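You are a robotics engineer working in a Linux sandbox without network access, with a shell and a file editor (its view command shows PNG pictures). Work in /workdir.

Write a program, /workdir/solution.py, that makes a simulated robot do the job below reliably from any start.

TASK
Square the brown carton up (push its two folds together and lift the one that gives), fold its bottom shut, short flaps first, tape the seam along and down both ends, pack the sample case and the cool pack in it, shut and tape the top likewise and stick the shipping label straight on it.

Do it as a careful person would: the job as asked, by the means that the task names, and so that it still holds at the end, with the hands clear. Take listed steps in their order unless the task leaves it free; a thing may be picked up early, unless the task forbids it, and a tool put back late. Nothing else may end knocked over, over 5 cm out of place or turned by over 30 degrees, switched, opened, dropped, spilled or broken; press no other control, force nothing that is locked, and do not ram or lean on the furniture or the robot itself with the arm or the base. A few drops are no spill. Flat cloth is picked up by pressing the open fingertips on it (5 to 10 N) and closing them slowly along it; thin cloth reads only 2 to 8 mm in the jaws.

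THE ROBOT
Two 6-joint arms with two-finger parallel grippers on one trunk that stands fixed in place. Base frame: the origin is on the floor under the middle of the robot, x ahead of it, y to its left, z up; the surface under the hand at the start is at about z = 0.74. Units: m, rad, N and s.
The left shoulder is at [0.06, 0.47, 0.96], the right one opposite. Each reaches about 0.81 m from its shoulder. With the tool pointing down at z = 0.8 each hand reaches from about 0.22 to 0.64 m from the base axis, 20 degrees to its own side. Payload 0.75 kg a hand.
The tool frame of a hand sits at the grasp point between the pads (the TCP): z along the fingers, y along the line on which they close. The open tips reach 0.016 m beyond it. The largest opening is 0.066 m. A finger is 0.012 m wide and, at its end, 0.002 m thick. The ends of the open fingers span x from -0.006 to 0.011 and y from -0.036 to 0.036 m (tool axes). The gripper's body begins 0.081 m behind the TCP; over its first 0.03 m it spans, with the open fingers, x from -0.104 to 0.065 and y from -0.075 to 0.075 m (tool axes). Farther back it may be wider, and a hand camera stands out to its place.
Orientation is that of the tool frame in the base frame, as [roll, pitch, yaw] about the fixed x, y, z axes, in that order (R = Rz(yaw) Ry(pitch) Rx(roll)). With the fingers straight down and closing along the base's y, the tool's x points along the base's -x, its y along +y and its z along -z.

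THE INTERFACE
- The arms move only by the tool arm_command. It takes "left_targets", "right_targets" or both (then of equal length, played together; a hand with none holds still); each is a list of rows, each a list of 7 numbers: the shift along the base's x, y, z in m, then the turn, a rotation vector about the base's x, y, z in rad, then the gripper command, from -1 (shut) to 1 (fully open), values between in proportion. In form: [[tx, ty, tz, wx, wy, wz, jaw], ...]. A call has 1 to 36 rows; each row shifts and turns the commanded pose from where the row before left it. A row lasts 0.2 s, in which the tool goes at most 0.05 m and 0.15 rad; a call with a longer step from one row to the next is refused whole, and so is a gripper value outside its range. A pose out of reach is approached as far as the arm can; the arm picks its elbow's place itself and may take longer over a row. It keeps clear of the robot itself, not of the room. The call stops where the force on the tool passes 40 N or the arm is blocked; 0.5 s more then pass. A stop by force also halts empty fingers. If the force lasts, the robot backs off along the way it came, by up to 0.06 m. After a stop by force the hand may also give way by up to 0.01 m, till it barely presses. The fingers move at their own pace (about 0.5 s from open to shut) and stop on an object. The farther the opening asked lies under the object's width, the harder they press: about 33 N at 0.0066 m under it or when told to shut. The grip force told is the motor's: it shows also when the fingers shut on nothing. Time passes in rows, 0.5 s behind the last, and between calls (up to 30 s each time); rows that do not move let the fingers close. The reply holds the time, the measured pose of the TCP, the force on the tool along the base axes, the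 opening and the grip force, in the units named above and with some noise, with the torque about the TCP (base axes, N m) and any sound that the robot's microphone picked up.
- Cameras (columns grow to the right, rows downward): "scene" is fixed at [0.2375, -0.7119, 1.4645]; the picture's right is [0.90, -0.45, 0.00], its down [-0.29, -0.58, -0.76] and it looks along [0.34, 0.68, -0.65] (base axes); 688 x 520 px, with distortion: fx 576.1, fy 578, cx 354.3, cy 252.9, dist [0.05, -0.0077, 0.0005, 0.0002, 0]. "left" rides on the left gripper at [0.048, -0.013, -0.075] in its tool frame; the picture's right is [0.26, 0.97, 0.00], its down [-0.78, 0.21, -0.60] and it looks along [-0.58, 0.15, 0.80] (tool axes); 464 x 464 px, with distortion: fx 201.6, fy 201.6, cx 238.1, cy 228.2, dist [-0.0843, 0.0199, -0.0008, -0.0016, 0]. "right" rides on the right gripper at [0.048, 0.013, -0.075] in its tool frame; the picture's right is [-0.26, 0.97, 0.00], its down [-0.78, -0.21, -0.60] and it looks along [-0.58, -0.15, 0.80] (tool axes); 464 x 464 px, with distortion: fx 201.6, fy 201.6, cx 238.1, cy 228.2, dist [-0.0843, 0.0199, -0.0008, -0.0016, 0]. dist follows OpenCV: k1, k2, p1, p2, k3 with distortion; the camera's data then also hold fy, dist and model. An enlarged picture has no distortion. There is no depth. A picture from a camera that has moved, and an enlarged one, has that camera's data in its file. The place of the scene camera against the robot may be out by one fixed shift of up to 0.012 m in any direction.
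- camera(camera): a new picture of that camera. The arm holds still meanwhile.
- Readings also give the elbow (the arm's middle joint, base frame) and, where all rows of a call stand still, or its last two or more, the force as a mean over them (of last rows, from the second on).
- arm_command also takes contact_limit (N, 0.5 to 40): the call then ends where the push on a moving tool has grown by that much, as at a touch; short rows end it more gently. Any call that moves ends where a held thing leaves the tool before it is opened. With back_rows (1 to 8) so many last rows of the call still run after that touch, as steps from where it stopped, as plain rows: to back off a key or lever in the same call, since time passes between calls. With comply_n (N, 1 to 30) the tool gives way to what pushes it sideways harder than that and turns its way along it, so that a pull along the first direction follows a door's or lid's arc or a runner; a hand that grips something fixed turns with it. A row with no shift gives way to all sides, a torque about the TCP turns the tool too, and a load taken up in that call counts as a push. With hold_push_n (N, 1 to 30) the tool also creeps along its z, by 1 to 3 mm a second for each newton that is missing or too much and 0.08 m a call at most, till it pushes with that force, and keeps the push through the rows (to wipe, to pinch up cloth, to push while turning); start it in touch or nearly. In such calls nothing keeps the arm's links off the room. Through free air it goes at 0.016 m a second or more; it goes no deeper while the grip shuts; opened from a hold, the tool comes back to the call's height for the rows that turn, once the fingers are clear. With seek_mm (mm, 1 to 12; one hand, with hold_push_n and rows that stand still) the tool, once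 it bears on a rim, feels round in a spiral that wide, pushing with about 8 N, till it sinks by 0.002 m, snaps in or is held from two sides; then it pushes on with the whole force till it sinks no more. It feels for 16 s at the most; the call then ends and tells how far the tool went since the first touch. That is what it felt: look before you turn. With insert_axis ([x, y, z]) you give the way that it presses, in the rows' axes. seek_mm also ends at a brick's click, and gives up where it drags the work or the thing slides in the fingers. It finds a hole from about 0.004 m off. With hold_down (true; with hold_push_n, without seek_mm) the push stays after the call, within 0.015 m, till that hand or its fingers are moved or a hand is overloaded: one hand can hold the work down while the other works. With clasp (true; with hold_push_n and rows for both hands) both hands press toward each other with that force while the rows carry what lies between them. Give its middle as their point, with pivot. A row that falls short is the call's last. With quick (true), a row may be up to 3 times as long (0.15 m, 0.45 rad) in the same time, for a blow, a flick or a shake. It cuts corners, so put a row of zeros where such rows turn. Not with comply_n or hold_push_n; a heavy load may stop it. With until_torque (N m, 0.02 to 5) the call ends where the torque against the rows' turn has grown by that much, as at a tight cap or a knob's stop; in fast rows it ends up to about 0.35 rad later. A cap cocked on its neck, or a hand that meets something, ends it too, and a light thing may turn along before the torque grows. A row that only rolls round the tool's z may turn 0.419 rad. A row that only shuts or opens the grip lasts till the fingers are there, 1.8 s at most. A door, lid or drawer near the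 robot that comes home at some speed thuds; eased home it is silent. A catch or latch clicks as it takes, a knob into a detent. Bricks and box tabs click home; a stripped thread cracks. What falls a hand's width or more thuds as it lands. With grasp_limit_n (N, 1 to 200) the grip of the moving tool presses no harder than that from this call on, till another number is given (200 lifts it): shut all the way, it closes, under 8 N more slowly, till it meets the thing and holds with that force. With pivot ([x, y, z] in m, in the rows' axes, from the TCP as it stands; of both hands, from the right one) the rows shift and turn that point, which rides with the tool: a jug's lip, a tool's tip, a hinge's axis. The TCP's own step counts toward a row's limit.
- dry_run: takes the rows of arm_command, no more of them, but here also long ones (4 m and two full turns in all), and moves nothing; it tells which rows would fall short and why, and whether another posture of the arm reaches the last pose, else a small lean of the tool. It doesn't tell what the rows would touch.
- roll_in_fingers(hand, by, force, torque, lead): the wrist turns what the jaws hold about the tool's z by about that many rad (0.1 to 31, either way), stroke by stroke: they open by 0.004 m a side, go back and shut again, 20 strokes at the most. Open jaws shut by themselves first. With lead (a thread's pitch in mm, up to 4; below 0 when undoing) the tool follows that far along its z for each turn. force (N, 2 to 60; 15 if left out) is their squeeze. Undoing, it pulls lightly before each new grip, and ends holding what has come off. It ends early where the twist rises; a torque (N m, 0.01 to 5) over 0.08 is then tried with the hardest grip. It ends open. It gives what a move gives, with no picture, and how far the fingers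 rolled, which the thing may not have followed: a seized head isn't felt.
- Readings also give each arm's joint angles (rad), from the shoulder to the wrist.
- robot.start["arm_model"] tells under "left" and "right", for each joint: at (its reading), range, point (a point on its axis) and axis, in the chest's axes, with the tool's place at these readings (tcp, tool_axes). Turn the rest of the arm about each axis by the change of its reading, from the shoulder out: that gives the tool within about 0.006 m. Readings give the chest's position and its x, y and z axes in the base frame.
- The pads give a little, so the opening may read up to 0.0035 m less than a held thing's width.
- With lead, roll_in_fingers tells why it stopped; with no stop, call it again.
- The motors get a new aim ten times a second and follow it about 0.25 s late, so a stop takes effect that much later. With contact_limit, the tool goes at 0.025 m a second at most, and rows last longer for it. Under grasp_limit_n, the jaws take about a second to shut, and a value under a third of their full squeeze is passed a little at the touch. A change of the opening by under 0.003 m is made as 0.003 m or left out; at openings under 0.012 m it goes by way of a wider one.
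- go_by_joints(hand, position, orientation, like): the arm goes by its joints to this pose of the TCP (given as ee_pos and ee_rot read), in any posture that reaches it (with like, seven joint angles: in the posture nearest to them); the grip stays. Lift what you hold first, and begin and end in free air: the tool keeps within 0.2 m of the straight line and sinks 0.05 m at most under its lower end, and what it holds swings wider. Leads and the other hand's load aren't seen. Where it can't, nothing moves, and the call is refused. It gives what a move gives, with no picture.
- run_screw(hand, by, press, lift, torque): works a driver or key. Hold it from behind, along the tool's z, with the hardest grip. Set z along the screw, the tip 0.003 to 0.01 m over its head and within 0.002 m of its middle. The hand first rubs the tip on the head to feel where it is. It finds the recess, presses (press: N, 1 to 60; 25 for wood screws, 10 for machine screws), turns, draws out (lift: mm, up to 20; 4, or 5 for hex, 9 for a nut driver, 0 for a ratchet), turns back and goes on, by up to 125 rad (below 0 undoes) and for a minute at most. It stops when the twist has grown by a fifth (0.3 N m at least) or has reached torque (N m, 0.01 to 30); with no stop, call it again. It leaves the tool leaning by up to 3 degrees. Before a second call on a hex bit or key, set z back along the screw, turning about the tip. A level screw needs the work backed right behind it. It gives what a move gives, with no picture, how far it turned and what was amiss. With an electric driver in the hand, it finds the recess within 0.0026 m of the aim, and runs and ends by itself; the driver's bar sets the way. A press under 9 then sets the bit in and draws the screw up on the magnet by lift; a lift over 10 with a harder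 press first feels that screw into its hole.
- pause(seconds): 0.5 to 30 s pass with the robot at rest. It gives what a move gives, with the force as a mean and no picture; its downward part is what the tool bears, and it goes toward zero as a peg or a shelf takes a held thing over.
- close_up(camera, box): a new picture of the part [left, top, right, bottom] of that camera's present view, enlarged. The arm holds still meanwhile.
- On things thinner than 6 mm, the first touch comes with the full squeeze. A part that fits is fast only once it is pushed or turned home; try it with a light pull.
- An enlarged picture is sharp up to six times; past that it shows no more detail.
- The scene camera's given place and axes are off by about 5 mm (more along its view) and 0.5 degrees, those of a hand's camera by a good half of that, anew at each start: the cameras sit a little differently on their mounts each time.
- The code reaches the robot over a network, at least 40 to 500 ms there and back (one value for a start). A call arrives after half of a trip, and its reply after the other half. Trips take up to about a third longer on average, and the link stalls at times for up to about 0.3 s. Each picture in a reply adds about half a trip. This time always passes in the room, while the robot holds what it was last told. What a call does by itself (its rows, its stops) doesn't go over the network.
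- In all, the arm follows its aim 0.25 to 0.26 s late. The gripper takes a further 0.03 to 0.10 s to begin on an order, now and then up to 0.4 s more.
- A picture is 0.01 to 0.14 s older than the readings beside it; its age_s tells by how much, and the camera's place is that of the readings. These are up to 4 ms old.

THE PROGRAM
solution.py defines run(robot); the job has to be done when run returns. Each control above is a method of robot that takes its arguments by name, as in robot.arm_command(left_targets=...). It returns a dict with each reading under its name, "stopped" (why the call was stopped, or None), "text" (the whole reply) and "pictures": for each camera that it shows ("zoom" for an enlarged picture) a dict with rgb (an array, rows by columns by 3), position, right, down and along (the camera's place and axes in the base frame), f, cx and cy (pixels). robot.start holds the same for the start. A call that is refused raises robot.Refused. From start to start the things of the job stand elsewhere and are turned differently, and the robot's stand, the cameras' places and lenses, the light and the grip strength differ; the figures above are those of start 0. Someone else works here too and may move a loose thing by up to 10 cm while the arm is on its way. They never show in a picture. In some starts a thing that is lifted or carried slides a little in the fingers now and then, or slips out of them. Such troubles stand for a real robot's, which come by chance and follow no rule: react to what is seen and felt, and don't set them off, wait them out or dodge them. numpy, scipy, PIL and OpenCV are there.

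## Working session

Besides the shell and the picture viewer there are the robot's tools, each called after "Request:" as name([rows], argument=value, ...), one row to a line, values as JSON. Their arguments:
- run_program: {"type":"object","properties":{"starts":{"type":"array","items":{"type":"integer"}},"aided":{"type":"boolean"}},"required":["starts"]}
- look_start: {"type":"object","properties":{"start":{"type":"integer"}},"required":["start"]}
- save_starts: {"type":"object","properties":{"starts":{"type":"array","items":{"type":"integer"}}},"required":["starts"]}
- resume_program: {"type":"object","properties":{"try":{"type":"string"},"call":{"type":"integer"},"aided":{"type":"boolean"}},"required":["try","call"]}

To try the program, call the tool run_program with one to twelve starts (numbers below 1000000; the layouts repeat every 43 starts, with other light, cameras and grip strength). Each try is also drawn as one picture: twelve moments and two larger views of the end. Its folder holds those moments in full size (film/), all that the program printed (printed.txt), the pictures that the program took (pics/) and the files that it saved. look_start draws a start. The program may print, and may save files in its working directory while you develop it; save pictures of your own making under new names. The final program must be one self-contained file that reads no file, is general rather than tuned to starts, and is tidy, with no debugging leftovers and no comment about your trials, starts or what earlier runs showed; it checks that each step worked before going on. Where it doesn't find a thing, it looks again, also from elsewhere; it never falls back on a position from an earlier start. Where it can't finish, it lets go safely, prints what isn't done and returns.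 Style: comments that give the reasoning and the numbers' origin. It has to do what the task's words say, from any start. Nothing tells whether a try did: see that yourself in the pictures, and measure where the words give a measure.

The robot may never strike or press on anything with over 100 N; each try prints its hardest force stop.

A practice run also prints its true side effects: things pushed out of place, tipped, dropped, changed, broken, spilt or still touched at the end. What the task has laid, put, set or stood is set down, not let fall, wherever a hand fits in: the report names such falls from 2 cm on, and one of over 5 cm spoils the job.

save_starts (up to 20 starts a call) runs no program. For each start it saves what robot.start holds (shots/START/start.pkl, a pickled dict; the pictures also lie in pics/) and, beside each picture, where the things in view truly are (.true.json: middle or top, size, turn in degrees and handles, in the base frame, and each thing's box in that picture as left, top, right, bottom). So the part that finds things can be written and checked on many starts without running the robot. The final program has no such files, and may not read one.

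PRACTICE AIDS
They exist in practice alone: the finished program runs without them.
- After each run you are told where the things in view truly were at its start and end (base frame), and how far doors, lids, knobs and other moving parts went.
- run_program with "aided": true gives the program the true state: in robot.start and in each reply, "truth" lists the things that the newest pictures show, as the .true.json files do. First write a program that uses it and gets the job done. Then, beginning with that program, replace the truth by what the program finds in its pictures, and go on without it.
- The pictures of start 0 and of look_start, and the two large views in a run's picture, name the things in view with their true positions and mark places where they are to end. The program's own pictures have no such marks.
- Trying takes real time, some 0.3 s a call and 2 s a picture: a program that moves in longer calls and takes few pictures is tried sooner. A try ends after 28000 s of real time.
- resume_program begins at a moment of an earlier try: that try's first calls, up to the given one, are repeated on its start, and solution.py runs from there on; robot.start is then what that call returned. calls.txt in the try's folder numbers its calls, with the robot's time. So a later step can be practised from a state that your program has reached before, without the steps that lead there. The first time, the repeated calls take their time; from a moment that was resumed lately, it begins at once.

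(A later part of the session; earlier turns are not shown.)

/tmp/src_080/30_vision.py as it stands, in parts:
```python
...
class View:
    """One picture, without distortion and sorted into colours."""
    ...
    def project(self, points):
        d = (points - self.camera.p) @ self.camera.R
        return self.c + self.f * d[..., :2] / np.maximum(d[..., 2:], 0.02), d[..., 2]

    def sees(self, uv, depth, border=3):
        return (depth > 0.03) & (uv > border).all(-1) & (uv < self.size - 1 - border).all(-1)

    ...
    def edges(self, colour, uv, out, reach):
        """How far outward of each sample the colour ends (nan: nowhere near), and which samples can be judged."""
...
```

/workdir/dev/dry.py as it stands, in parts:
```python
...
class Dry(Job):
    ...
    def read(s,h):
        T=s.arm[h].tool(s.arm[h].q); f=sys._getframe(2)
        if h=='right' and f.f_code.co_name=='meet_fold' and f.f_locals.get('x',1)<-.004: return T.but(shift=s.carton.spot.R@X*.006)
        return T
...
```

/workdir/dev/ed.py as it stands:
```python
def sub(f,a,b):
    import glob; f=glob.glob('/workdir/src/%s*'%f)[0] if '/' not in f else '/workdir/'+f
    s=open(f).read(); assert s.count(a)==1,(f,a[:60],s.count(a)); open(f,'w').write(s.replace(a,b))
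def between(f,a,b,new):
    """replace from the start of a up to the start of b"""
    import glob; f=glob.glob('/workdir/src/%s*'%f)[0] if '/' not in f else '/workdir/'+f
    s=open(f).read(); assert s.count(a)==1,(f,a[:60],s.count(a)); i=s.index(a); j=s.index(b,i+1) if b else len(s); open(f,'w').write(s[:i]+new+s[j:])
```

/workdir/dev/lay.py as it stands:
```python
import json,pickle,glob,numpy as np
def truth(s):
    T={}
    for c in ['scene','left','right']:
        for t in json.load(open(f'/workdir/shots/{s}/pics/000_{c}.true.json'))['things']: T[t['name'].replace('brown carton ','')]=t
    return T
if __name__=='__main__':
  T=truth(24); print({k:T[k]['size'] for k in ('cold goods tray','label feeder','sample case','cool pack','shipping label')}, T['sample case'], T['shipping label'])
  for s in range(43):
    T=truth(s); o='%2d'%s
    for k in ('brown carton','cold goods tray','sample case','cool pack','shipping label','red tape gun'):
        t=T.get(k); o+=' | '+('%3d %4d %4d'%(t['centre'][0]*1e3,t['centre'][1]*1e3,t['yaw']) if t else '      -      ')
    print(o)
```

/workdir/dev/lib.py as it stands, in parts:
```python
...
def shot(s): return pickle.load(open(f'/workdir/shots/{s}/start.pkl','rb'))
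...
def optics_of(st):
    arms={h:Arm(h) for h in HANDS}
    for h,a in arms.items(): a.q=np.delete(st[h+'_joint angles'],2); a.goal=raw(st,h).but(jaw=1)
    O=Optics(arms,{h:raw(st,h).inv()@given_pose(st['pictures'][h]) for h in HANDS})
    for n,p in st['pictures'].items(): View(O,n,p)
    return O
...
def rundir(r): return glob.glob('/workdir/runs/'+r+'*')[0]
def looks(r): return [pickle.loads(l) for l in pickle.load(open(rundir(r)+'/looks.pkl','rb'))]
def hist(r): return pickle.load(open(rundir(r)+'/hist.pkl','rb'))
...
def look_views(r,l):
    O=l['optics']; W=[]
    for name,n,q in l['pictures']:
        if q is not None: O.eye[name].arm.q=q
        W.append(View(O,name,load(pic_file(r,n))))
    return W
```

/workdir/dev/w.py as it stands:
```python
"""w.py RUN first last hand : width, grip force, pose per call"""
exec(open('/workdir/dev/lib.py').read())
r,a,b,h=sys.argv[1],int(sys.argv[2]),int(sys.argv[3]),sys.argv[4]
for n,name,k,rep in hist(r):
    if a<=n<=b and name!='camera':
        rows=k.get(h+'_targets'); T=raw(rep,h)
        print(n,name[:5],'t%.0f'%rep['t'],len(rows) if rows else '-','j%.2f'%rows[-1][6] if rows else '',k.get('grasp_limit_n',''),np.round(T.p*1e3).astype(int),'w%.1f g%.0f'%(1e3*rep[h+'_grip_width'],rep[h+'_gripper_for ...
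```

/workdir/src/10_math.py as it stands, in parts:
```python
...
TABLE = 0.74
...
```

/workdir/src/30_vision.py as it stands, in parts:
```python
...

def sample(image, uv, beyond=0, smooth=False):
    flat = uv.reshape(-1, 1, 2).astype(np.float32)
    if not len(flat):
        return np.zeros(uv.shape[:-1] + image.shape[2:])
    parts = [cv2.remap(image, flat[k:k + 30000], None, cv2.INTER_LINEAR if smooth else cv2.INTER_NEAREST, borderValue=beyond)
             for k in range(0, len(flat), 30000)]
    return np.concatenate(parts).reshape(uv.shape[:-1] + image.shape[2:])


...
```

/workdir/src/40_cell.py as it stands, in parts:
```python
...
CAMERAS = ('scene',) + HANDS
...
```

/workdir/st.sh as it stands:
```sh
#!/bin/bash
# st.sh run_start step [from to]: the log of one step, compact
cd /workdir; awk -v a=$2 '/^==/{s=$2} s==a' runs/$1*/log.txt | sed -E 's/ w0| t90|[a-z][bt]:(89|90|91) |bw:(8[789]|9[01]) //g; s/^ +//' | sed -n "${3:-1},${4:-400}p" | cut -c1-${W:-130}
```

View /workdir/pics/s.png

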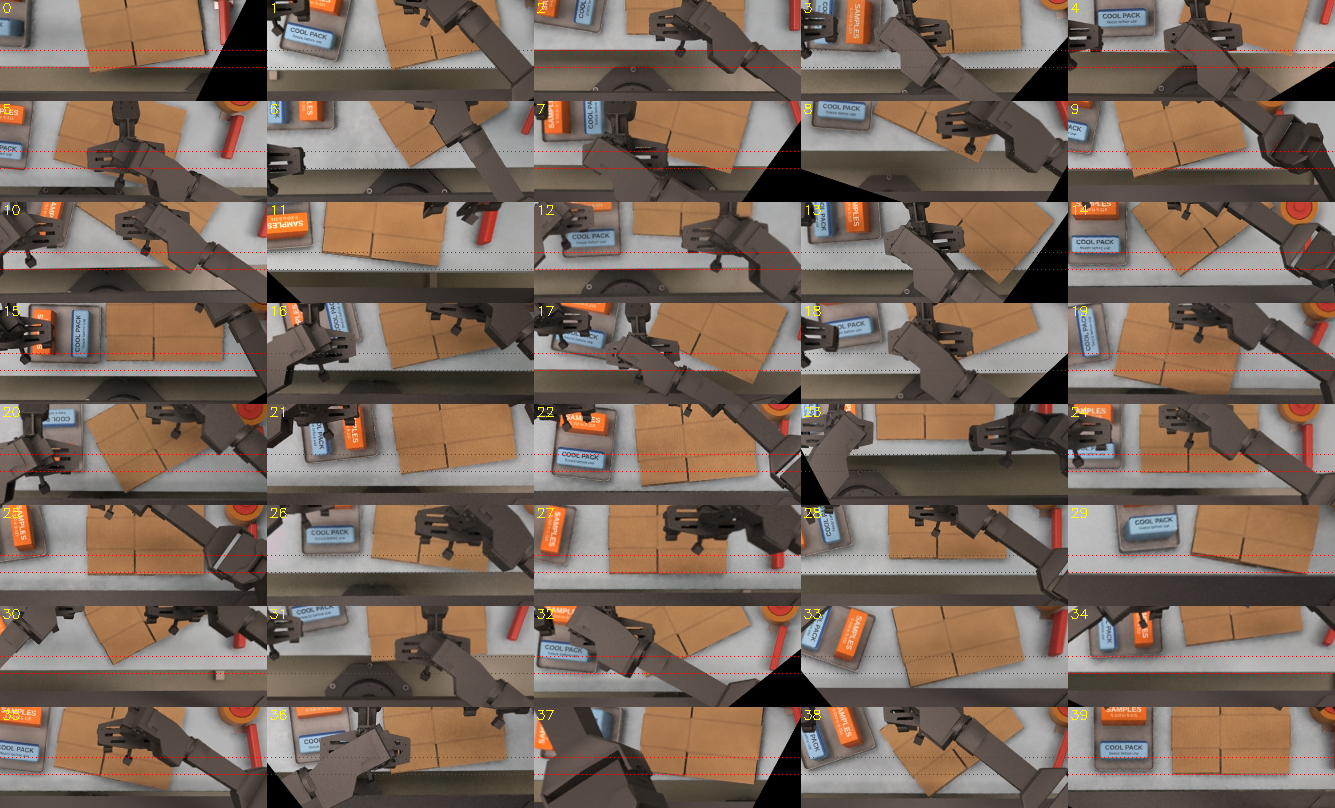

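```bash
cd /workdir && python3 - <<'E'
exec(open('/workdir/dev/ed.py').read())
sub('30',"def sample(image,","""def table_edge(views):
    \"\"\"The x at which the table begins; its edge runs across in front of the robot.\"\"\"
    xs, ys = np.arange(0.17, 0.4, 0.002), np.arange(-0.45, 0.3, 0.005)
    points = np.stack([*np.meshgrid(xs, ys, indexing='ij'), np.full((len(xs), len(ys)), TABLE)], -1)
    count = 0
    for view in views:
        uv, depth = view.project(points)
        R, G, B = np.log(sample(view.rgb, uv, smooth=True) + 0.01).transpose(2, 0, 1)
        count = count + (view.sees(uv, depth) & (G > -0.5) & (np.abs(R - G) < 0.08) & (np.abs(B - G) < 0.08)).sum(1)
    rise = [count[k:k + 6].sum() - 2 * count[k - 6:k].sum() for k in range(6, len(xs) - 6)]
    return xs[6 + int(np.argmax(rise))]


def sample(image,""")
E
cat > /tmp/a.py <<'E'
exec(open('/workdir/dev/lib.py').read())
E={}
for n in range(43):
    st=shot(n); O=optics_of(st); W=[View(O,c,st['pictures'][c]) for c in CAMERAS]; E[n]=table_edge(W[:1])
print({n:int(1e3*e) for n,e in E.items()}); pickle.dump(E,open('dev/edges.pkl','wb'))
for r in sorted(glob.glob('runs/08[24]_*')):
    r=r[5:]; l=[l for l in looks(r) if len(l['pictures'])>5][0]; W=look_views(r,l); print(r[-4:],int(r[-4:])%43,int(1e3*table_edge(W)),int(1e3*table_edge(W[:1])),int(1e3*table_edge(W[1:])),end=' | ')
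E
python3 /tmp/a.py
```

```text
{0: 250, 1: 242, 2: 302, 3: 244, 4: 292, 5: 196, 6: 248, 7: 258, 8: 302, 9: 248, 10: 252, 11: 244, 12: 250, 13: 248, 14: 202, 15: 232, 16: 250, 17: 248, 18: 238, 19: 196, 20: 190, 21: 206, 22: 192, 23: 298, 24: 200, 25: 196, 26: 248, 27: 200, 28: 242, 29: 244, 30: 260, 31: 304, 32: 196, 33: 206, 34: 254, 35: 200, 36: 260, 37: 232, 38: 194, 39: 204, 40: 188, 41: 192, 42: 208}
1002 13 252 252 252 | 1003 14 198 198 198 | 1010 21 200 200 198 | 1024 35 200 200 200 | 1052 20 200 200 200 | 1079 4 296 294 296 | 1085 10 248 248 248 | 1088 13 250 250 250 | 1089 14 198 198 198 | 1095 20 200 200 200 | 1096 21 198 198 198 | 1104 29 246 246 248 | 1109 34 246 246 246 | 
```

```bash
cd /workdir && ./st.sh 084_start1089 12 1 14; python3 dev/w.py 084_start1089 742 760 right | cut -c1-80 | tail -12; python3 - <<'E'
exec(open('/workdir/dev/lib.py').read())
for r,i,h in (('084_start1085',15,'left'),('084_start1109',11,'right')):
    L=open(rundir(r)+'/log.txt').read().split('\n'); k=[j for j,l in enumerate(L) if 'go_by' in l][0]; print('\n'.join(x[:120] for x in L[k-2:k+5])); n=int(L[k+1].split()[1])
    for m,name,kk,rep in hist(r):
        if n-3<=m<=n+4: print(m,name,np.delete(rep.get(h+'_joint angles',np.zeros(7)),2),rep.get(h+'_ee_pos'),rep.get(h+'_grip_width'))
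E
```

```text
== 12 fold the top shut (call 584, t 924, real 891)
[588] saw carton slr 0.92/217 [473 -138] -3 [93 0 1 -43 -38] e[-1 1 0] -0.3 | bt:-44 ft:-37 
approach {'r': ((0, 1), 25)}
[608] saw carton slr 0.87/236 [388 -144] -3 [93 0 1 -43 -38] e[-2 1 0] -0.2 | bt:-44 ft:-37 
[612] saw carton slr 0.92/223 [388 -144] -3 [93 0 1 -43 -38] e[-2 1 0] -0.2 | bt:-44 ft:-37 
approach {'r': ((0, 1), 25)}
[631] saw carton slr 0.86/236 [388 -145] -4 [93 0 1 -43 -38] e[-1 1 0] -0.1 | bt:-44 ft:-37 
[635] saw carton slr 0.93/227 [388 -145] -4 [93 0 1 -43 -38] e[-1 1 0] -0.1 | bt:-44 ft:-37 
approach {'r': ((0, 1), 25)}
[655] saw carton slr 0.85/225 [389 -146] -5 [93 -1 1 -43 -38] e[-2 1 0] 0.2 | bt:-44 ft:-37 rt:-1 
[659] saw carton slr 0.89/226 [389 -146] -5 [93 -1 1 -43 -38] e[-2 1 0] 0.2 | bt:-44 ft:-37 rt:-1 
approach {'r': ((0, 1), 25)}
[678] saw carton slr 0.87/233 [387 -143] -3 [93 -1 1 -43 -38] e[-2 1 0] -0.2 | bt:-44 ft:-37 
Could not fold the top shut: the carton does not stay in its place.
746 arm_c t1103 2 j0.06  [ 280 -133  882] w34.6 g0 [0 1 2] 
747 arm_c t1104 1 j0.06  [ 280 -134  882] w34.6 g0 [0 0 2] 
748 arm_c t1105 1 j0.06  [ 281 -132  884] w34.6 g0 [-2 -2 -1] 
749 arm_c t1107 1 j-1.00 20 [ 281 -131  884] w2.7 g20 [ 0 -1  1] 
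750 arm_c t1108 3 j-1.00  [ 280 -131  884] w2.7 g19 [4 5 3] 
751 arm_c t1109 1 j-1.00  [ 280 -131  884] w2.7 g19 [3 3 0] 
752 arm_c t1110 1 j-1.00  [ 280 -131  884] w2.7 g19 [4 1 0] 
753 arm_c t1111 1 j-1.00  [ 277 -130  884] w2.7 g19 [5 4 0] 
754 arm_c t1112 1 j0.06 200 [ 271 -129  883] w34.6 g0 [ 2  3 -2] 
755 arm_c t1113 3 j0.06  [ 271 -128  964] w34.6 g0 [ 1  1 -2] 
756 arm_c t1116 8 j1.00  [ 304 -348 1039] w65.7 g0 [3 1 1] 
760 arm_c t1119 8 j0.06  [ 278 -132  954] w34.6 g0 [-2 -4  0] 
  [714] saw shipping label sl 0.89/114 [629 171] -17 e[-1 4 0] 0.5
  [724] saw carton slr 0.98/165 [384 -143] -4 [93 90 90 90 90] e[0 0 0] 0.2 | bb:90 bt:90 bw:87 fb:90 ft:90 lb:89 lt:90 
Could not stick the label on: go_by_joints was refused: it found no way there; nothing moved.
  RETRY 725 [0.09 0.19 0.25 0.25]
  [725]  |l[515 139 809] e[0 -1 2] F[4 -3 -3] w0 |r[309 -354 1042] e[0 1 3] F[2 0 0] w66 C[382 -218 792] y176 t90 bb:90 
  [737] saw carton slrlr 0.87/360 [385 -143] -4 [93 90 90 90 90] e[1 0 0] 0.2 | bb:90 bt:90 bw:87 fb:90 ft:90 lb:89 lt:9
  [737] saw carton slrlr 0.87/358 [385 -143] -4 [93 90 91 94 85] e[1 0 0] 0.2 | bb:90 bt:90 bw:87 fb:90 ft:90 lb:89 lt:9
722 camera [0. 0. 0. 0. 0. 0.] None None
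723 camera [0. 0. 0. 0. 0. 0.] None None
724 camera [0. 0. 0. 0. 0. 0.] None None
725 arm_command [0.55 0.61 1.71 0.84 0.23 0.43] [0.5212, 0.1458, 0.8119] 0.0
726 camera [0. 0. 0. 0. 0. 0.] None None
727 arm_command [0.54 0.46 1.83 0.77 0.26 0.48] [0.499, 0.1675, 0.8494] 0.0201
728 arm_command [ 0.85 -0.01  1.65  0.07  1.34 -0.02] [0.3067, 0.1715, 1.0401] 0.066
729 camera [0. 0. 0. 0. 0. 0.] None None
  approach {'l': ((2, 0), 22)}
  [561] saw sample case ls 0.98/135 [382 81] 4 e[-2 2 2] -0.1
Could not pack the sample case: go_by_joints was refused: it found no way there; nothing moved.
  RETRY 571 [ 0.14 -0.35  0.23  0.04]
  [571]  |l[382 -105 1127] e[0 -2 5] F[-2 5 0] w52 |r[307 -359 1038] e[-2 -2 -1] F[2 1 0] w66 C[466 -216 792] y176 t90 b
  [579] saw carton slrr 0.90/298 [468 -139] -4 [92 0 1 -47 -39] e[1 2 0] 0.5 | bb:90 bt:-46 bw:87 fb:90 ft:-38 lb:89 rb:
  [579] saw carton slrr 0.91/301 [468 -139] -4 [92 0 1 -47 -39] e[1 3 0] 0.5 | bb:90 bt:-46 bw:87 fb:90 ft:-38 lb:89 rb:
568 arm_command [ 0.42 -0.39  2.05 -0.02  1.32 -0.53] [0.3093, -0.362, 1.0353] 0.0658
569 arm_command [ 0.42 -0.39  2.05 -0.02  1.32 -0.53] [0.3093, -0.3621, 1.0353] 0.0658
570 arm_command [ 0.42 -0.39  2.05 -0.02  1.32 -0.53] [0.3091, -0.362, 1.0354] 0.0658
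571 arm_command [ 0.42 -0.39  2.05 -0.02  1.32 -0.53] [0.309, -0.3621, 1.0355] 0.0658
572 camera [0. 0. 0. 0. 0. 0.] None None
573 arm_command [ 0.42 -0.39  2.05 -0.02  1.32 -0.53] [0.3089, -0.3621, 1.0355] 0.0658
574 camera [0. 0. 0. 0. 0. 0.] None None
575 camera [0. 0. 0. 0. 0. 0.] None None
```

```bash
cd /workdir && grep -h "WALL\|FOUND" runs/084_*/log.txt | sed 's/^ *//; s/ w2.$//' | cut -c1-105 | head -40; ./st.sh 084_start1088 5 | grep -B7 -m1 STOP | cut -c1-90;  ./st.sh 084_start1079 5 | grep -B5 -m1 STOP | cut -c1-90
```

```text
[298] FOUND idle0.07 est[122 -3 -58] s-9 true[121 -4 -56] s-9 T-0.19
[308] WALL 5.0 tw10 sh[4 -4 -1] rips3 b[3 0 -4] est[100 -2 4] s-18 true[119 -2 -6] s-13 T-0.81
[343] FOUND idle0.28 est[-112 6 -13] s55 true[-121 5 -15] s54 T0.50
[353] WALL 5.0 tw-12 sh[3 -1 -3] rips3 b[6 0 -4] est[-95 2 -39] s65 true[-121 -12 -62] s57 T1.08
[207] FOUND idle0.05 est[122 -1 -55] s-9 true[121 -4 -51] s-9 T-0.20
[216] WALL 5.0 tw9 sh[3 -2 -3] rips2 b[4 0 -4] est[106 -2 0] s-17 true[122 -1 -6] s-12 T-0.86
[249] FOUND idle0.30 est[-114 3 -18] s55 true[-120 -3 -18] s54 T0.49
[259] WALL 5.1 tw-12 sh[0 0 -1] rips3 b[4 0 -6] est[-96 0 -40] s66 true[-121 -10 -65] s56 T1.00
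[641] FOUND idle0.05 est[120 -1 -54] s-8 true[121 -6 -51] s-8 T-0.20
[649] WALL 5.0 tw8 sh[5 -5 -2] rips3 b[2 0 -4] est[105 -2 -1] s-16 true[120 -3 -4] s-11 T-0.84
[682] FOUND idle0.25 est[-116 1 -20] s54 true[-121 -5 -20] s54 T0.46
[691] WALL 5.2 tw-10 sh[-1 0 0] rips4 b[2 0 -5] est[-101 2 -43] s64 true[-120 -8 -60] s57 T1.02
[300] FOUND idle0.03 est[122 -3 -56] s-9 true[122 -3 -53] s-9 T-0.27
[311] WALL 5.2 tw16 sh[1 1 2] rips2 b[4 0 -4] est[84 1 10] s-24 true[121 8 -9] s-12 T-0.88
[343] FOUND idle0.31 est[-113 2 -17] s54 true[-122 -1 -18] s53 T0.51
[354] WALL 5.0 tw-18 sh[-3 -1 -1] rips3 b[6 0 -1] est[-81 0 -18] s70 true[-121 0 -62] s55 T0.98
[769] FOUND idle0.01 est[123 -6 -55] s-8 true[122 -6 -47] s-9 T-0.32
[780] WALL 3.7 tw18 sh[2 -1 -5] rips4 b[5 0 -4] est[81 -1 22] s-26 true[118 3 5] s-14 T-0.63
[810] FOUND idle0.29 est[-116 2 -21] s54 true[-120 -1 -20] s53 T0.50
[821] WALL 5.1 tw-16 sh[2 0 0] rips4 b[2 0 -4] est[-91 1 -28] s69 true[-120 2 -61] s56 T1.00
[311] FOUND idle0.06 est[121 -2 -57] s-8 true[123 0 -54] s-8 T-0.26
[321] WALL 5.0 tw12 sh[2 -2 -1] rips2 b[4 0 -4] est[94 -1 5] s-20 true[121 1 -6] s-12 T-0.84
[350] FOUND idle0.26 est[-114 3 -21] s55 true[-119 1 -17] s56 T0.41
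[360] WALL 5.0 tw-14 sh[-5 0 -1] rips3 b[5 0 -8] est[-93 -1 -40] s66 true[-122 -5 -66] s56 T1.02
[323] FOUND idle0.05 est[126 -1 -59] s-9 true[122 3 -50] s-8 T-0.14
[337] WALL 5.0 tw26 sh[0 0 1] rips3 b[7 0 -4] est[63 -2 29] s-33 true[121 0 -9] s-11 T-0.85
[489] FOUND idle-0.01 est[121 -3 -58] s-8 true[120 1 -52] s-7 T-0.27
[503] WALL 4.7 tw26 sh[-1 2 0] rips3 b[3 0 -4] est[61 0 31] s-32 true[122 4 -7] s-10 T-1.05
[569] FOUND idle0.02 est[121 -3 -59] s-9 true[121 -3 -52] s-8 T-0.19
[582] WALL 4.8 tw24 sh[-2 3 3] rips2 b[2 0 -4] est[62 0 25] s-32 true[121 1 -9] s-10 T-0.94
[287] FOUND idle0.00 est[118 -1 -59] s-9 true[120 -1 -55] s-9 T-0.26
[299] WALL 5.0 tw18 sh[-1 -2 2] rips3 b[0 0 -4] est[77 -1 15] s-25 true[121 -5 -8] s-11 T-0.98
[332] FOUND idle0.29 est[-116 1 -17] s54 true[-120 -2 -15] s54 T0.47
[343] WALL 4.9 tw-15 sh[0 0 -1] rips3 b[2 0 -4] est[-95 -1 -32] s67 true[-121 0 -58] s56 T0.99
[223] mv |l[304 -126 929] e[1 1 -2] F[1 -1 19] w66 C[384 -200 864] y-2 bt:3 lb:92 rb:92 
[225] saw carton sl 0.97/229 [391 -131] -2 [87 90 90 90 90] e[2 -5 -1] 0.1 | bt:3 lb:92 rb
[226] mv |l[319 -120 929] e[16 7 -2] F[-1 6 17] w66 C[384 -200 864] y-2 bt:3 lb:92 rb:92 
[228] mv est[143 -1 -59] s-10 true[142 10 -59] s-10 T0.00 w22 
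[229] held 0.90/86 d[-3 -1 1] [0 4 0] est[143 14 -63] s-9 true[142 10 -59] s-10 T0.00 w22
[230] mv est[133 -3 -76] s-12 true[131 -5 -70] s-13 T0.04 w22 
[231] mv est[131 1 -72] s-12 true[131 -1 -66] s-12 T0.05 w22 
STOP 232 stopped in row 1 (right hand): the force on the tool passed its limit at 40 N (th
[232] held 0.91/93 d[1 0 0] [0 0 0] est[141 0 -59] s-10 true[144 2 -57] s-10 T-0.00 w22
[233] mv est[134 -3 -69] s-11 true[134 -2 -67] s-11 T0.01 w22 
[234] mv est[129 -1 -71] s-12 true[131 -1 -69] s-12 T0.04 w22 
[235] mv est[140 1 -60] s-10 true[140 2 -58] s-10 T0.06 w22 
[236] mv est[134 -1 -67] s-11 true[136 1 -66] s-10 T-0.03 w22 
STOP 237 stopped in row 1 (right hand): the arm was blocked; the commanded pose is now the
```

```bash
cd /workdir; wc -l src/*.py; cat src/10_math.py src/20_motion.py
```

```text
   120 src/10_math.py
   291 src/20_motion.py
   316 src/30_vision.py
   184 src/35_things.py
   289 src/40_cell.py
   306 src/50_carton.py
   161 src/60_flaps.py
    88 src/65_packing.py
   209 src/70_tape.py
    61 src/75_label.py
    46 src/85_job.py
    13 src/90_run.py
  2084 total
import re
from contextlib import suppress
from functools import partial
from itertools import product

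import cv2
import numpy as np
from scipy.linalg import block_diag
from scipy.spatial.distance import cdist
from scipy.spatial.transform import Rotation

rad, deg = np.radians, np.degrees
HANDS = ('left', 'right')
TABLE = 0.74


class Trouble(Exception):
    """A step cannot be done or did not work."""


# ---------------------------------------------------------------- geometry

def V(*a):
    return np.array(a, float)


X, Y, Z = np.eye(3)
ZERO = V(0, 0, 0)


def norm(v):
    return float(np.linalg.norm(v))


def unit(v):
    return np.asarray(v, float) / np.linalg.norm(v)


def rot(v):
    return cv2.Rodrigues(np.asarray(v, float))[0]


def rotvec(R):
    return Rotation.from_matrix(R).as_rotvec()


def rx(a):
    return rot(a * X)


def ry(a):
    return rot(a * Y)


def rz(a):
    return rot(a * Z)


def wrap(a, period=2 * np.pi):
    return (a + period / 2) % period - period / 2


def frame(z, x=None, y=None):
    """Axes with the given z, and x (or y) as near to the given one as possible."""
    z = unit(z)
    if x is None:
        x = np.cross(y, z)
    x = unit(x - z * (x @ z))
    return np.column_stack([x, np.cross(z, x), z])


class Pose:
    """A place and its axes. As a hand's target it also holds the jaw command (None: as before)
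    and the force with which the hand is to push."""

    def __init__(self, p, R, jaw=None, push=ZERO):
        self.p, self.R, self.jaw, self.push = np.asarray(p, float), R, jaw, push

    def __matmul__(self, o):
        if isinstance(o, Pose):
            return Pose(self.p + self.R @ o.p, self.R @ o.R, o.jaw, self.R @ o.push)
        return self.p + np.asarray(o, float) @ self.R.T

    def inv(self):
        return Pose(-self.R.T @ self.p, self.R.T)

    def but(self, shift=ZERO, jaw=None, push=None):
        return Pose(self.p + shift, self.R, self.jaw if jaw is None else jaw, self.push if push is None else push)

    def toward(self, o, f):
        return Pose(self.p + f * (o.p - self.p), rot(f * rotvec(o.R @ self.R.T)) @ self.R, o.jaw,
                    self.push + f * (o.push - self.push))

    @property
    def yaw(self):
        return float(np.arctan2(self.R[1, 0], self.R[0, 0]))


def placed(x, y, z, yaw):
    return Pose(V(x, y, z), rz(yaw))


def nudged(d):
    """A small shift and turn, given as six numbers."""
    return Pose(d[:3], rot(d[3:]))


def lean(tilt, azimuth, camera=1):
    """Tool axes tilted from straight down toward an azimuth (degrees), the camera on the upper (1) or lower side."""
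    return rz(rad(azimuth)) @ ry(np.pi - rad(tilt)) @ rz(np.pi * (camera > 0))


def dense(way, parts=3):
    return [a.toward(b, k / parts) for a, b in zip(way, way[1:]) for k in range(parts)] + [way[-1]]


def jaw_for(width):
    return 2 * width / 0.066 - 1


# ---------------------------------------------------------------- the arms

# Link lengths as robot.start['arm_model'] gives them; with all joints at zero the arm points straight up.
UPPER, ELBOW_OFFSET, FOREARM, HAND = 0.3, 0.0595, 0.3, 0.1998
# The elbow is kept from stretching, as the joints' friction then reads as a force that stops the arm.
Q_LOW = V(-3.05, -1.81, 0.8, -3.05, -1.83, -3.05)
Q_HIGH = V(3.05, 1.22, 3.10, 3.05, 2.19, 3.05)
# How far each joint trails its aim, measured as command less reading: by friction (rad), by the arm's own
# weight (rad per m of lever) and under a load (rad per N m). The shoulder's friction grows with what it bears.
FRICTION = V(0.002, 0.001, 0.0085, 0.0045, 0.0045, 0.0035)
LOAD_FRICTION = V(0, 0.72, 0, 0, 0, 0)
SAG = V(0, 0.036, 0.029, 0.08, 0.06, 0)
GIVE = V(0.015, 0.0042, 0.0042, 0.025, 0.008, 0.08)
TIP = 0.016
SHUT, OPEN = -1.0, 1.0


def tip_at(p, R, jaw=SHUT, push=ZERO):
    """The tool pose that has the fingertips at p."""
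    return Pose(p - TIP * R[:, 2], R, jaw, push)


def touching(p, normal, R, jaw=SHUT, push=ZERO):
    """The same, with the nearer corner of the tips on a surface through p. They reach 9 mm toward the camera."""
    corner = min((x * R[:, 0] for x in (-0.0012, 0.0088)), key=lambda c: c @ normal)
    return tip_at(p - normal * (corner @ normal), R, jaw, push)


def flipped(q):
    """The other posture of the wrist that gives the same pose."""
    return wrap(q * V(1, 1, 1, 1, -1, 1) + V(0, 0, 0, np.pi, 0, np.pi))


class Arm:
    """Kinematics of one arm, and what it was last told."""

    def __init__(self, name):
        self.name = name
        self.side = 1 if name == 'left' else -1
        self.shoulder = V(0.06, 0.47 * self.side, 0.96)
        self.sign = V(-self.side, 1, 1, -self.side, 1, -self.side)
        self.goal = self.command = self.q = None
        self.drag = np.zeros(6)        # the way each joint last turned, -1 to 1
        self.load = (0.0, ZERO)        # weight held, and where in tool axes
        self.held = None               # the thing held, and the tool's pose in its axes
        self.point = TIP * Z           # what the hand pushes with, in tool axes
        self.fault = np.zeros(15)      # what the readings miss: joint offsets, a shift of the arm, a nudge of the tool

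    def tool(self, q, fault=None):
        """Where the tool truly is at these joint readings."""
        fault = self.fault if fault is None else fault
        return (self.chain(q + fault[:6])[0] @ nudged(fault[9:])).but(shift=fault[6:9])

    def chain(self, q):
        """The tool's pose as it is read, with a point and the axis of each joint."""
        a = q * self.sign
        R0 = rz(a[0])
        R2 = R0 @ ry(a[1] + a[2])
        R3 = R2 @ rz(a[3])
        R = R3 @ ry(a[4]) @ rz(a[5])
        elbow = self.shoulder + R0 @ ry(a[1]) @ V(ELBOW_OFFSET, 0, UPPER)
        wrist = elbow + FOREARM * R2[:, 2]
        points = V(self.shoulder, self.shoulder, elbow, wrist, wrist, wrist)
        axes = V(Z, R0[:, 1], R0[:, 1], R2[:, 2], R3[:, 1], R[:, 2]) * self.sign[:, None]
        return Pose(wrist + HAND * R[:, 2], R), points, axes

    def solve(self, pose, near=None):
        """Joint readings for a true pose: those nearest to near, else with the wrist bent forward."""
        pose, offsets = pose.but(shift=-self.fault[6:9]) @ nudged(self.fault[9:]).inv(), self.fault[:6]
        return self.unchain(pose, None if near is None else near + offsets) - offsets

    def unchain(self, pose, near):
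        d = pose.p - HAND * pose.R[:, 2] - self.shoulder
        upper, offset = np.hypot(UPPER, ELBOW_OFFSET), np.arctan2(ELBOW_OFFSET, UPPER)
        bend = np.arccos(np.clip((d @ d - upper ** 2 - FOREARM ** 2) / (2 * upper * FOREARM), -1, 1))
        lean = np.arctan2(np.hypot(d[0], d[1]), d[2]) - np.arctan2(FOREARM * np.sin(bend), upper + FOREARM * np.cos(bend))
        waist = np.arctan2(d[1], d[0])
        M = (rz(waist) @ ry(lean + bend)).T @ pose.R
        q = self.sign * V(waist, lean - offset, bend + offset, np.arctan2(M[1, 2], M[0, 2]),
                          np.arccos(np.clip(M[2, 2], -1, 1)), np.arctan2(M[2, 1], -M[2, 0]))
        if near is None:
            return q
        both = [near + wrap(c - near) for c in (q, flipped(q))]
        return min(both, key=lambda c: norm(c - near))

    def follow(self, poses, q=None):
        """Joint angles along a path, and the least margin (rad) to a joint's end and to the straight wrist,
        where the forearm would have to spin."""
        qs = []
        for pose in poses:
            q = self.solve(pose, q)
            qs.append(q)
        qs = np.array(qs)
        return qs, min((qs - Q_LOW).min(), (Q_HIGH - qs).min(), np.abs(qs[:, 4]).min() - 0.15)

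    def bend(self, q, push):
        """How far the soft joints give way under the arm's weight, its load and a push."""
        pose, points, axes = self.chain(q)

        def torque(at, force):
            return (np.cross(at - points, force) * axes).sum(1)

        weight, where = self.load
        return (SAG * torque(points[4] + 0.08 * pose.R[:, 2], Z)
                + GIVE * (torque(pose @ self.point, push) + torque(pose @ where, weight * Z)))

    def stiffness(self):
        """Force per shift at the point that the hand pushes with."""
        _, points, axes = self.chain(self.q)
        J = np.cross(axes, self.goal @ self.point - points).T
        return np.linalg.inv(J * GIVE @ J.T)

    def aim(self, q, drag, push):
        """The pose to command so that the joints come to rest at q while the hand pushes as asked."""
        bend = self.bend(q, push)
        return self.chain(q + bend + (FRICTION + LOAD_FRICTION * np.abs(bend)) * drag)[0]


class Rig:
    """Moves the hands through true, absolute poses."""

    def __init__(self, robot):
        self.robot, self.reply = robot, robot.start
        self.arm = {h: Arm(h) for h in HANDS}
        for h, arm in self.arm.items():
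            arm.q = self.joints(h)
            arm.command = arm.goal = self.raw(h).but(jaw=OPEN)

    def call(self, name, **args):
        try:
            reply = getattr(self.robot, name)(**args)
        except self.robot.Refused as refusal:
            raise Trouble('%s was refused: %s' % (name, refusal)) from None
        if 'left_ee_pos' in reply:
            self.reply = reply
        return reply

    def raw(self, h):
        return Pose(self.reply[h + '_ee_pos'], Rotation.from_euler('xyz', self.reply[h + '_ee_rot']).as_matrix())

    def read(self, h):
        return self.arm[h].tool(self.joints(h))

    def joints(self, h):
        return np.delete(self.reply[h + '_joint angles'], 2)

    def twist(self, h):
        return V(*self.reply[h + '_wrist_torque']) @ self.raw(h).R[:, 2]

    def width(self, h):
        return self.reply[h + '_grip_width']

    def heard(self, sound):
        return bool(re.search('heard:.*' + sound, self.reply['text']))

    def goal(self, h):
        return self.arm[h].goal

    def move(self, ways, step=0.03, turn=0.11, **options):
        """Each hand goes through its list of poses, the hands in step with each other."""
        ways = {h: [w] if isinstance(w, Pose) else list(w) for h, w in ways.items()}
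        paths = {h: [self.goal(h)] for h in ways}
        for i in range(max(map(len, ways.values()))):
            legs = {}
            for h, way in ways.items():
                a, b = paths[h][-1], way[min(i, len(way) - 1)]
                legs[h] = a, b if b.jaw is not None else b.but(jaw=a.jaw)
            rows = max(max(norm(b.p - a.p) / step, norm(rotvec(b.R @ a.R.T)) / turn, norm(b.push - a.push) / 3)
                       for a, b in legs.values())
            rows = max(1, int(np.ceil(rows - 1e-6)))
            for h, (a, b) in legs.items():
                paths[h] += [a.toward(b, k / rows) for k in range(1, rows + 1)]
        plans = {h: self.plan(self.arm[h], path[1:]) for h, path in paths.items()}
        done, count = 0, len(next(iter(paths.values()))) - 1
        while done < count:
            reply = self.call('arm_command', **options,
                              **{h + '_targets': [s[0] for s in plan[done + 1:done + 37]] for h, plan in plans.items()})
            why = reply['stopped'] or ' '.join(line for line in reply['text'].split('\n') if 'out of reach' in line)
            row = re.search(r'row (\d+)', why)
            done = min(count, done + (int(row[1]) if row else 36))
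            for h, plan in plans.items():
                arm = self.arm[h]
                _, arm.command, arm.goal, arm.q, arm.drag = plan[done]
            if 'measured one' in why:
                # Both commands have been reset to where the hands were, and the arms have sagged from there.
                for arm in self.arm.values():
                    arm.drag = -np.sign(arm.bend(arm.q, ZERO))
                self.trim(*HANDS)
            elif reply['stopped']:
                self.trim(*plans)
            # Card that slides off a fingertip counts as a held thing lost, too.
            if 'left the tool' in why and not any(self.arm[h].held for h in ways):
                return self.move({h: path[done:] for h, path in paths.items()}, step, turn, **options)
            # A row that falls short ends the call, but a near miss does no harm.
            shortfalls = re.findall(r'short by ([\d.]+) m and ([\d.]+) rad', why)
            if reply['stopped'] or any(float(m) > 0.012 or float(a) > 0.1 for m, a in shortfalls):
                raise Trouble(why)

    @staticmethod
    def plan(arm, path):
        q, drag, command = arm.q, arm.drag, arm.command
        plan = [(None, command, arm.goal, q, drag)]
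        for pose in path:
            before, q = q, arm.solve(pose, q)
            drag = np.clip(drag + (q - before) / 0.004, -1, 1)
            aim = arm.aim(q, drag, pose.push)
            shift, turn = aim.p - command.p, rotvec(aim.R @ command.R.T)
            shift *= min(1, 0.0499 / (norm(shift) + 1e-9))
            turn *= min(1, 0.1499 / (norm(turn) + 1e-9))
            command = Pose(command.p + shift, rot(turn) @ command.R)
            plan.append(([*map(float, shift), *map(float, turn), float(pose.jaw)], command, pose, q, drag))
        return plan

    def trim(self, *hands):
        """Take the hand as being just where it was meant to be. Rows are relative, so the moves that follow
        make up for whatever it was off by."""
        for h in hands:
            arm = self.arm[h]
            arm.goal = self.read(h).but(jaw=arm.goal.jaw, push=ZERO)
            arm.q = arm.solve(arm.goal, self.joints(h))
            arm.command = arm.aim(arm.q, arm.drag, ZERO)

    def settle(self, targets, within=0.0015, **options):
        """Move through free air, and correct what the readings show to be left over."""
        self.move(targets, **options)
        ends = {h: w if isinstance(w, Pose) else w[-1] for h, w in targets.items()}
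        for _ in range(2):
            off = {h: end for h, end in ends.items() if norm(self.read(h).p - end.p) > within}
            if not off:
                break
            self.trim(*off)
            self.move(off)

    def bear(self, ways, most, jam=0.022):
        """Follow paths against a load that is not well known: after each leg the hands push harder or less hard,
        by what they lag, up to most newtons on top of what was planned. Gives up where a hand lags as if jammed."""
        extra = {h: ZERO for h in ways}
        for legs in zip(*ways.values()):
            self.move({h: leg.but(push=leg.push + extra[h]) for h, leg in zip(ways, legs)}, step=0.008)
            for h, leg in zip(ways, legs):
                arm = self.arm[h]
                lag = leg @ arm.point - self.read(h) @ arm.point
                if norm(lag) > jam:
                    raise Trouble('the %s hand is held up' % h)
                extra[h] = extra[h] + 0.6 * arm.stiffness() @ lag
                extra[h] *= min(1, most / (norm(extra[h]) + 1e-9))

    def ease(self, h, pose):
        """Go where the way should be free, in legs so short that running into something presses only lightly."""
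        start = self.goal(h)
        self.bear({h: dense([start, pose], int(norm(pose.p - start.p) / 0.012) + 1)[1:]}, 0, jam=0.008)
        self.settle({h: pose})

    def feel(self, poses):
        """Come down on what lies within a centimetre of where each pose expects it, and tell how much higher it lies.
        The force is too uncertain to show a light touch, but the fingertips no longer follow."""
        heights, sinking = {h: np.inf for h in poses}, list(poses)
        for z in np.arange(0.006, -0.015, -0.0025):
            self.move({h: poses[h].but(shift=z * Z) for h in sinking}, step=0.004)
            before, heights = heights, {h: (self.read(h) @ (TIP * Z) - poses[h] @ (TIP * Z))[2] for h in poses}
            sinking = [h for h in sinking if before[h] - heights[h] > 0.001 or heights[h] < z + 0.001]
            if not sinking:
                return heights
        raise Trouble('the %s hand does not come down on anything' % sinking[0])

    def swing(self, h, qs, jaw):
        """Go through free air by a close series of joint angles. Rows cannot take the wrist through its straight
        position, so the robot's own joint move is used for that stretch."""
        arm, way = self.arm[h], []
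        for q in qs:
            if abs(q[4]) < 0.2 and q is not qs[-1]:
                continue
            if q[4] * (way[-1] if way else arm.q)[4] > 0:
                way.append(q)
                continue
            if way:
                self.move({h: [arm.tool(w).but(jaw=jaw) for w in way]}, step=0.048, turn=0.145)
            raw, way = arm.chain(q)[0], []
            self.call('go_by_joints', hand=h, position=raw.p.tolist(), like=np.insert(q, 2, 0).tolist(),
                      orientation=Rotation.from_matrix(raw.R).as_euler('xyz').tolist())
            arm.q, arm.command, arm.goal, arm.drag = q, raw, arm.tool(q).but(jaw=arm.goal.jaw), np.zeros(6)
        self.move({h: [arm.tool(w).but(jaw=jaw) for w in way or [arm.q]]}, step=0.048, turn=0.145)

    def grip(self, h, jaw, most=200):
        """A row that only moves the fingers lasts until they are there."""
        self.move({h: self.goal(h).but(jaw=jaw)}, grasp_limit_n=most)

    def pause(self, seconds):
        self.call('pause', seconds=seconds)
```

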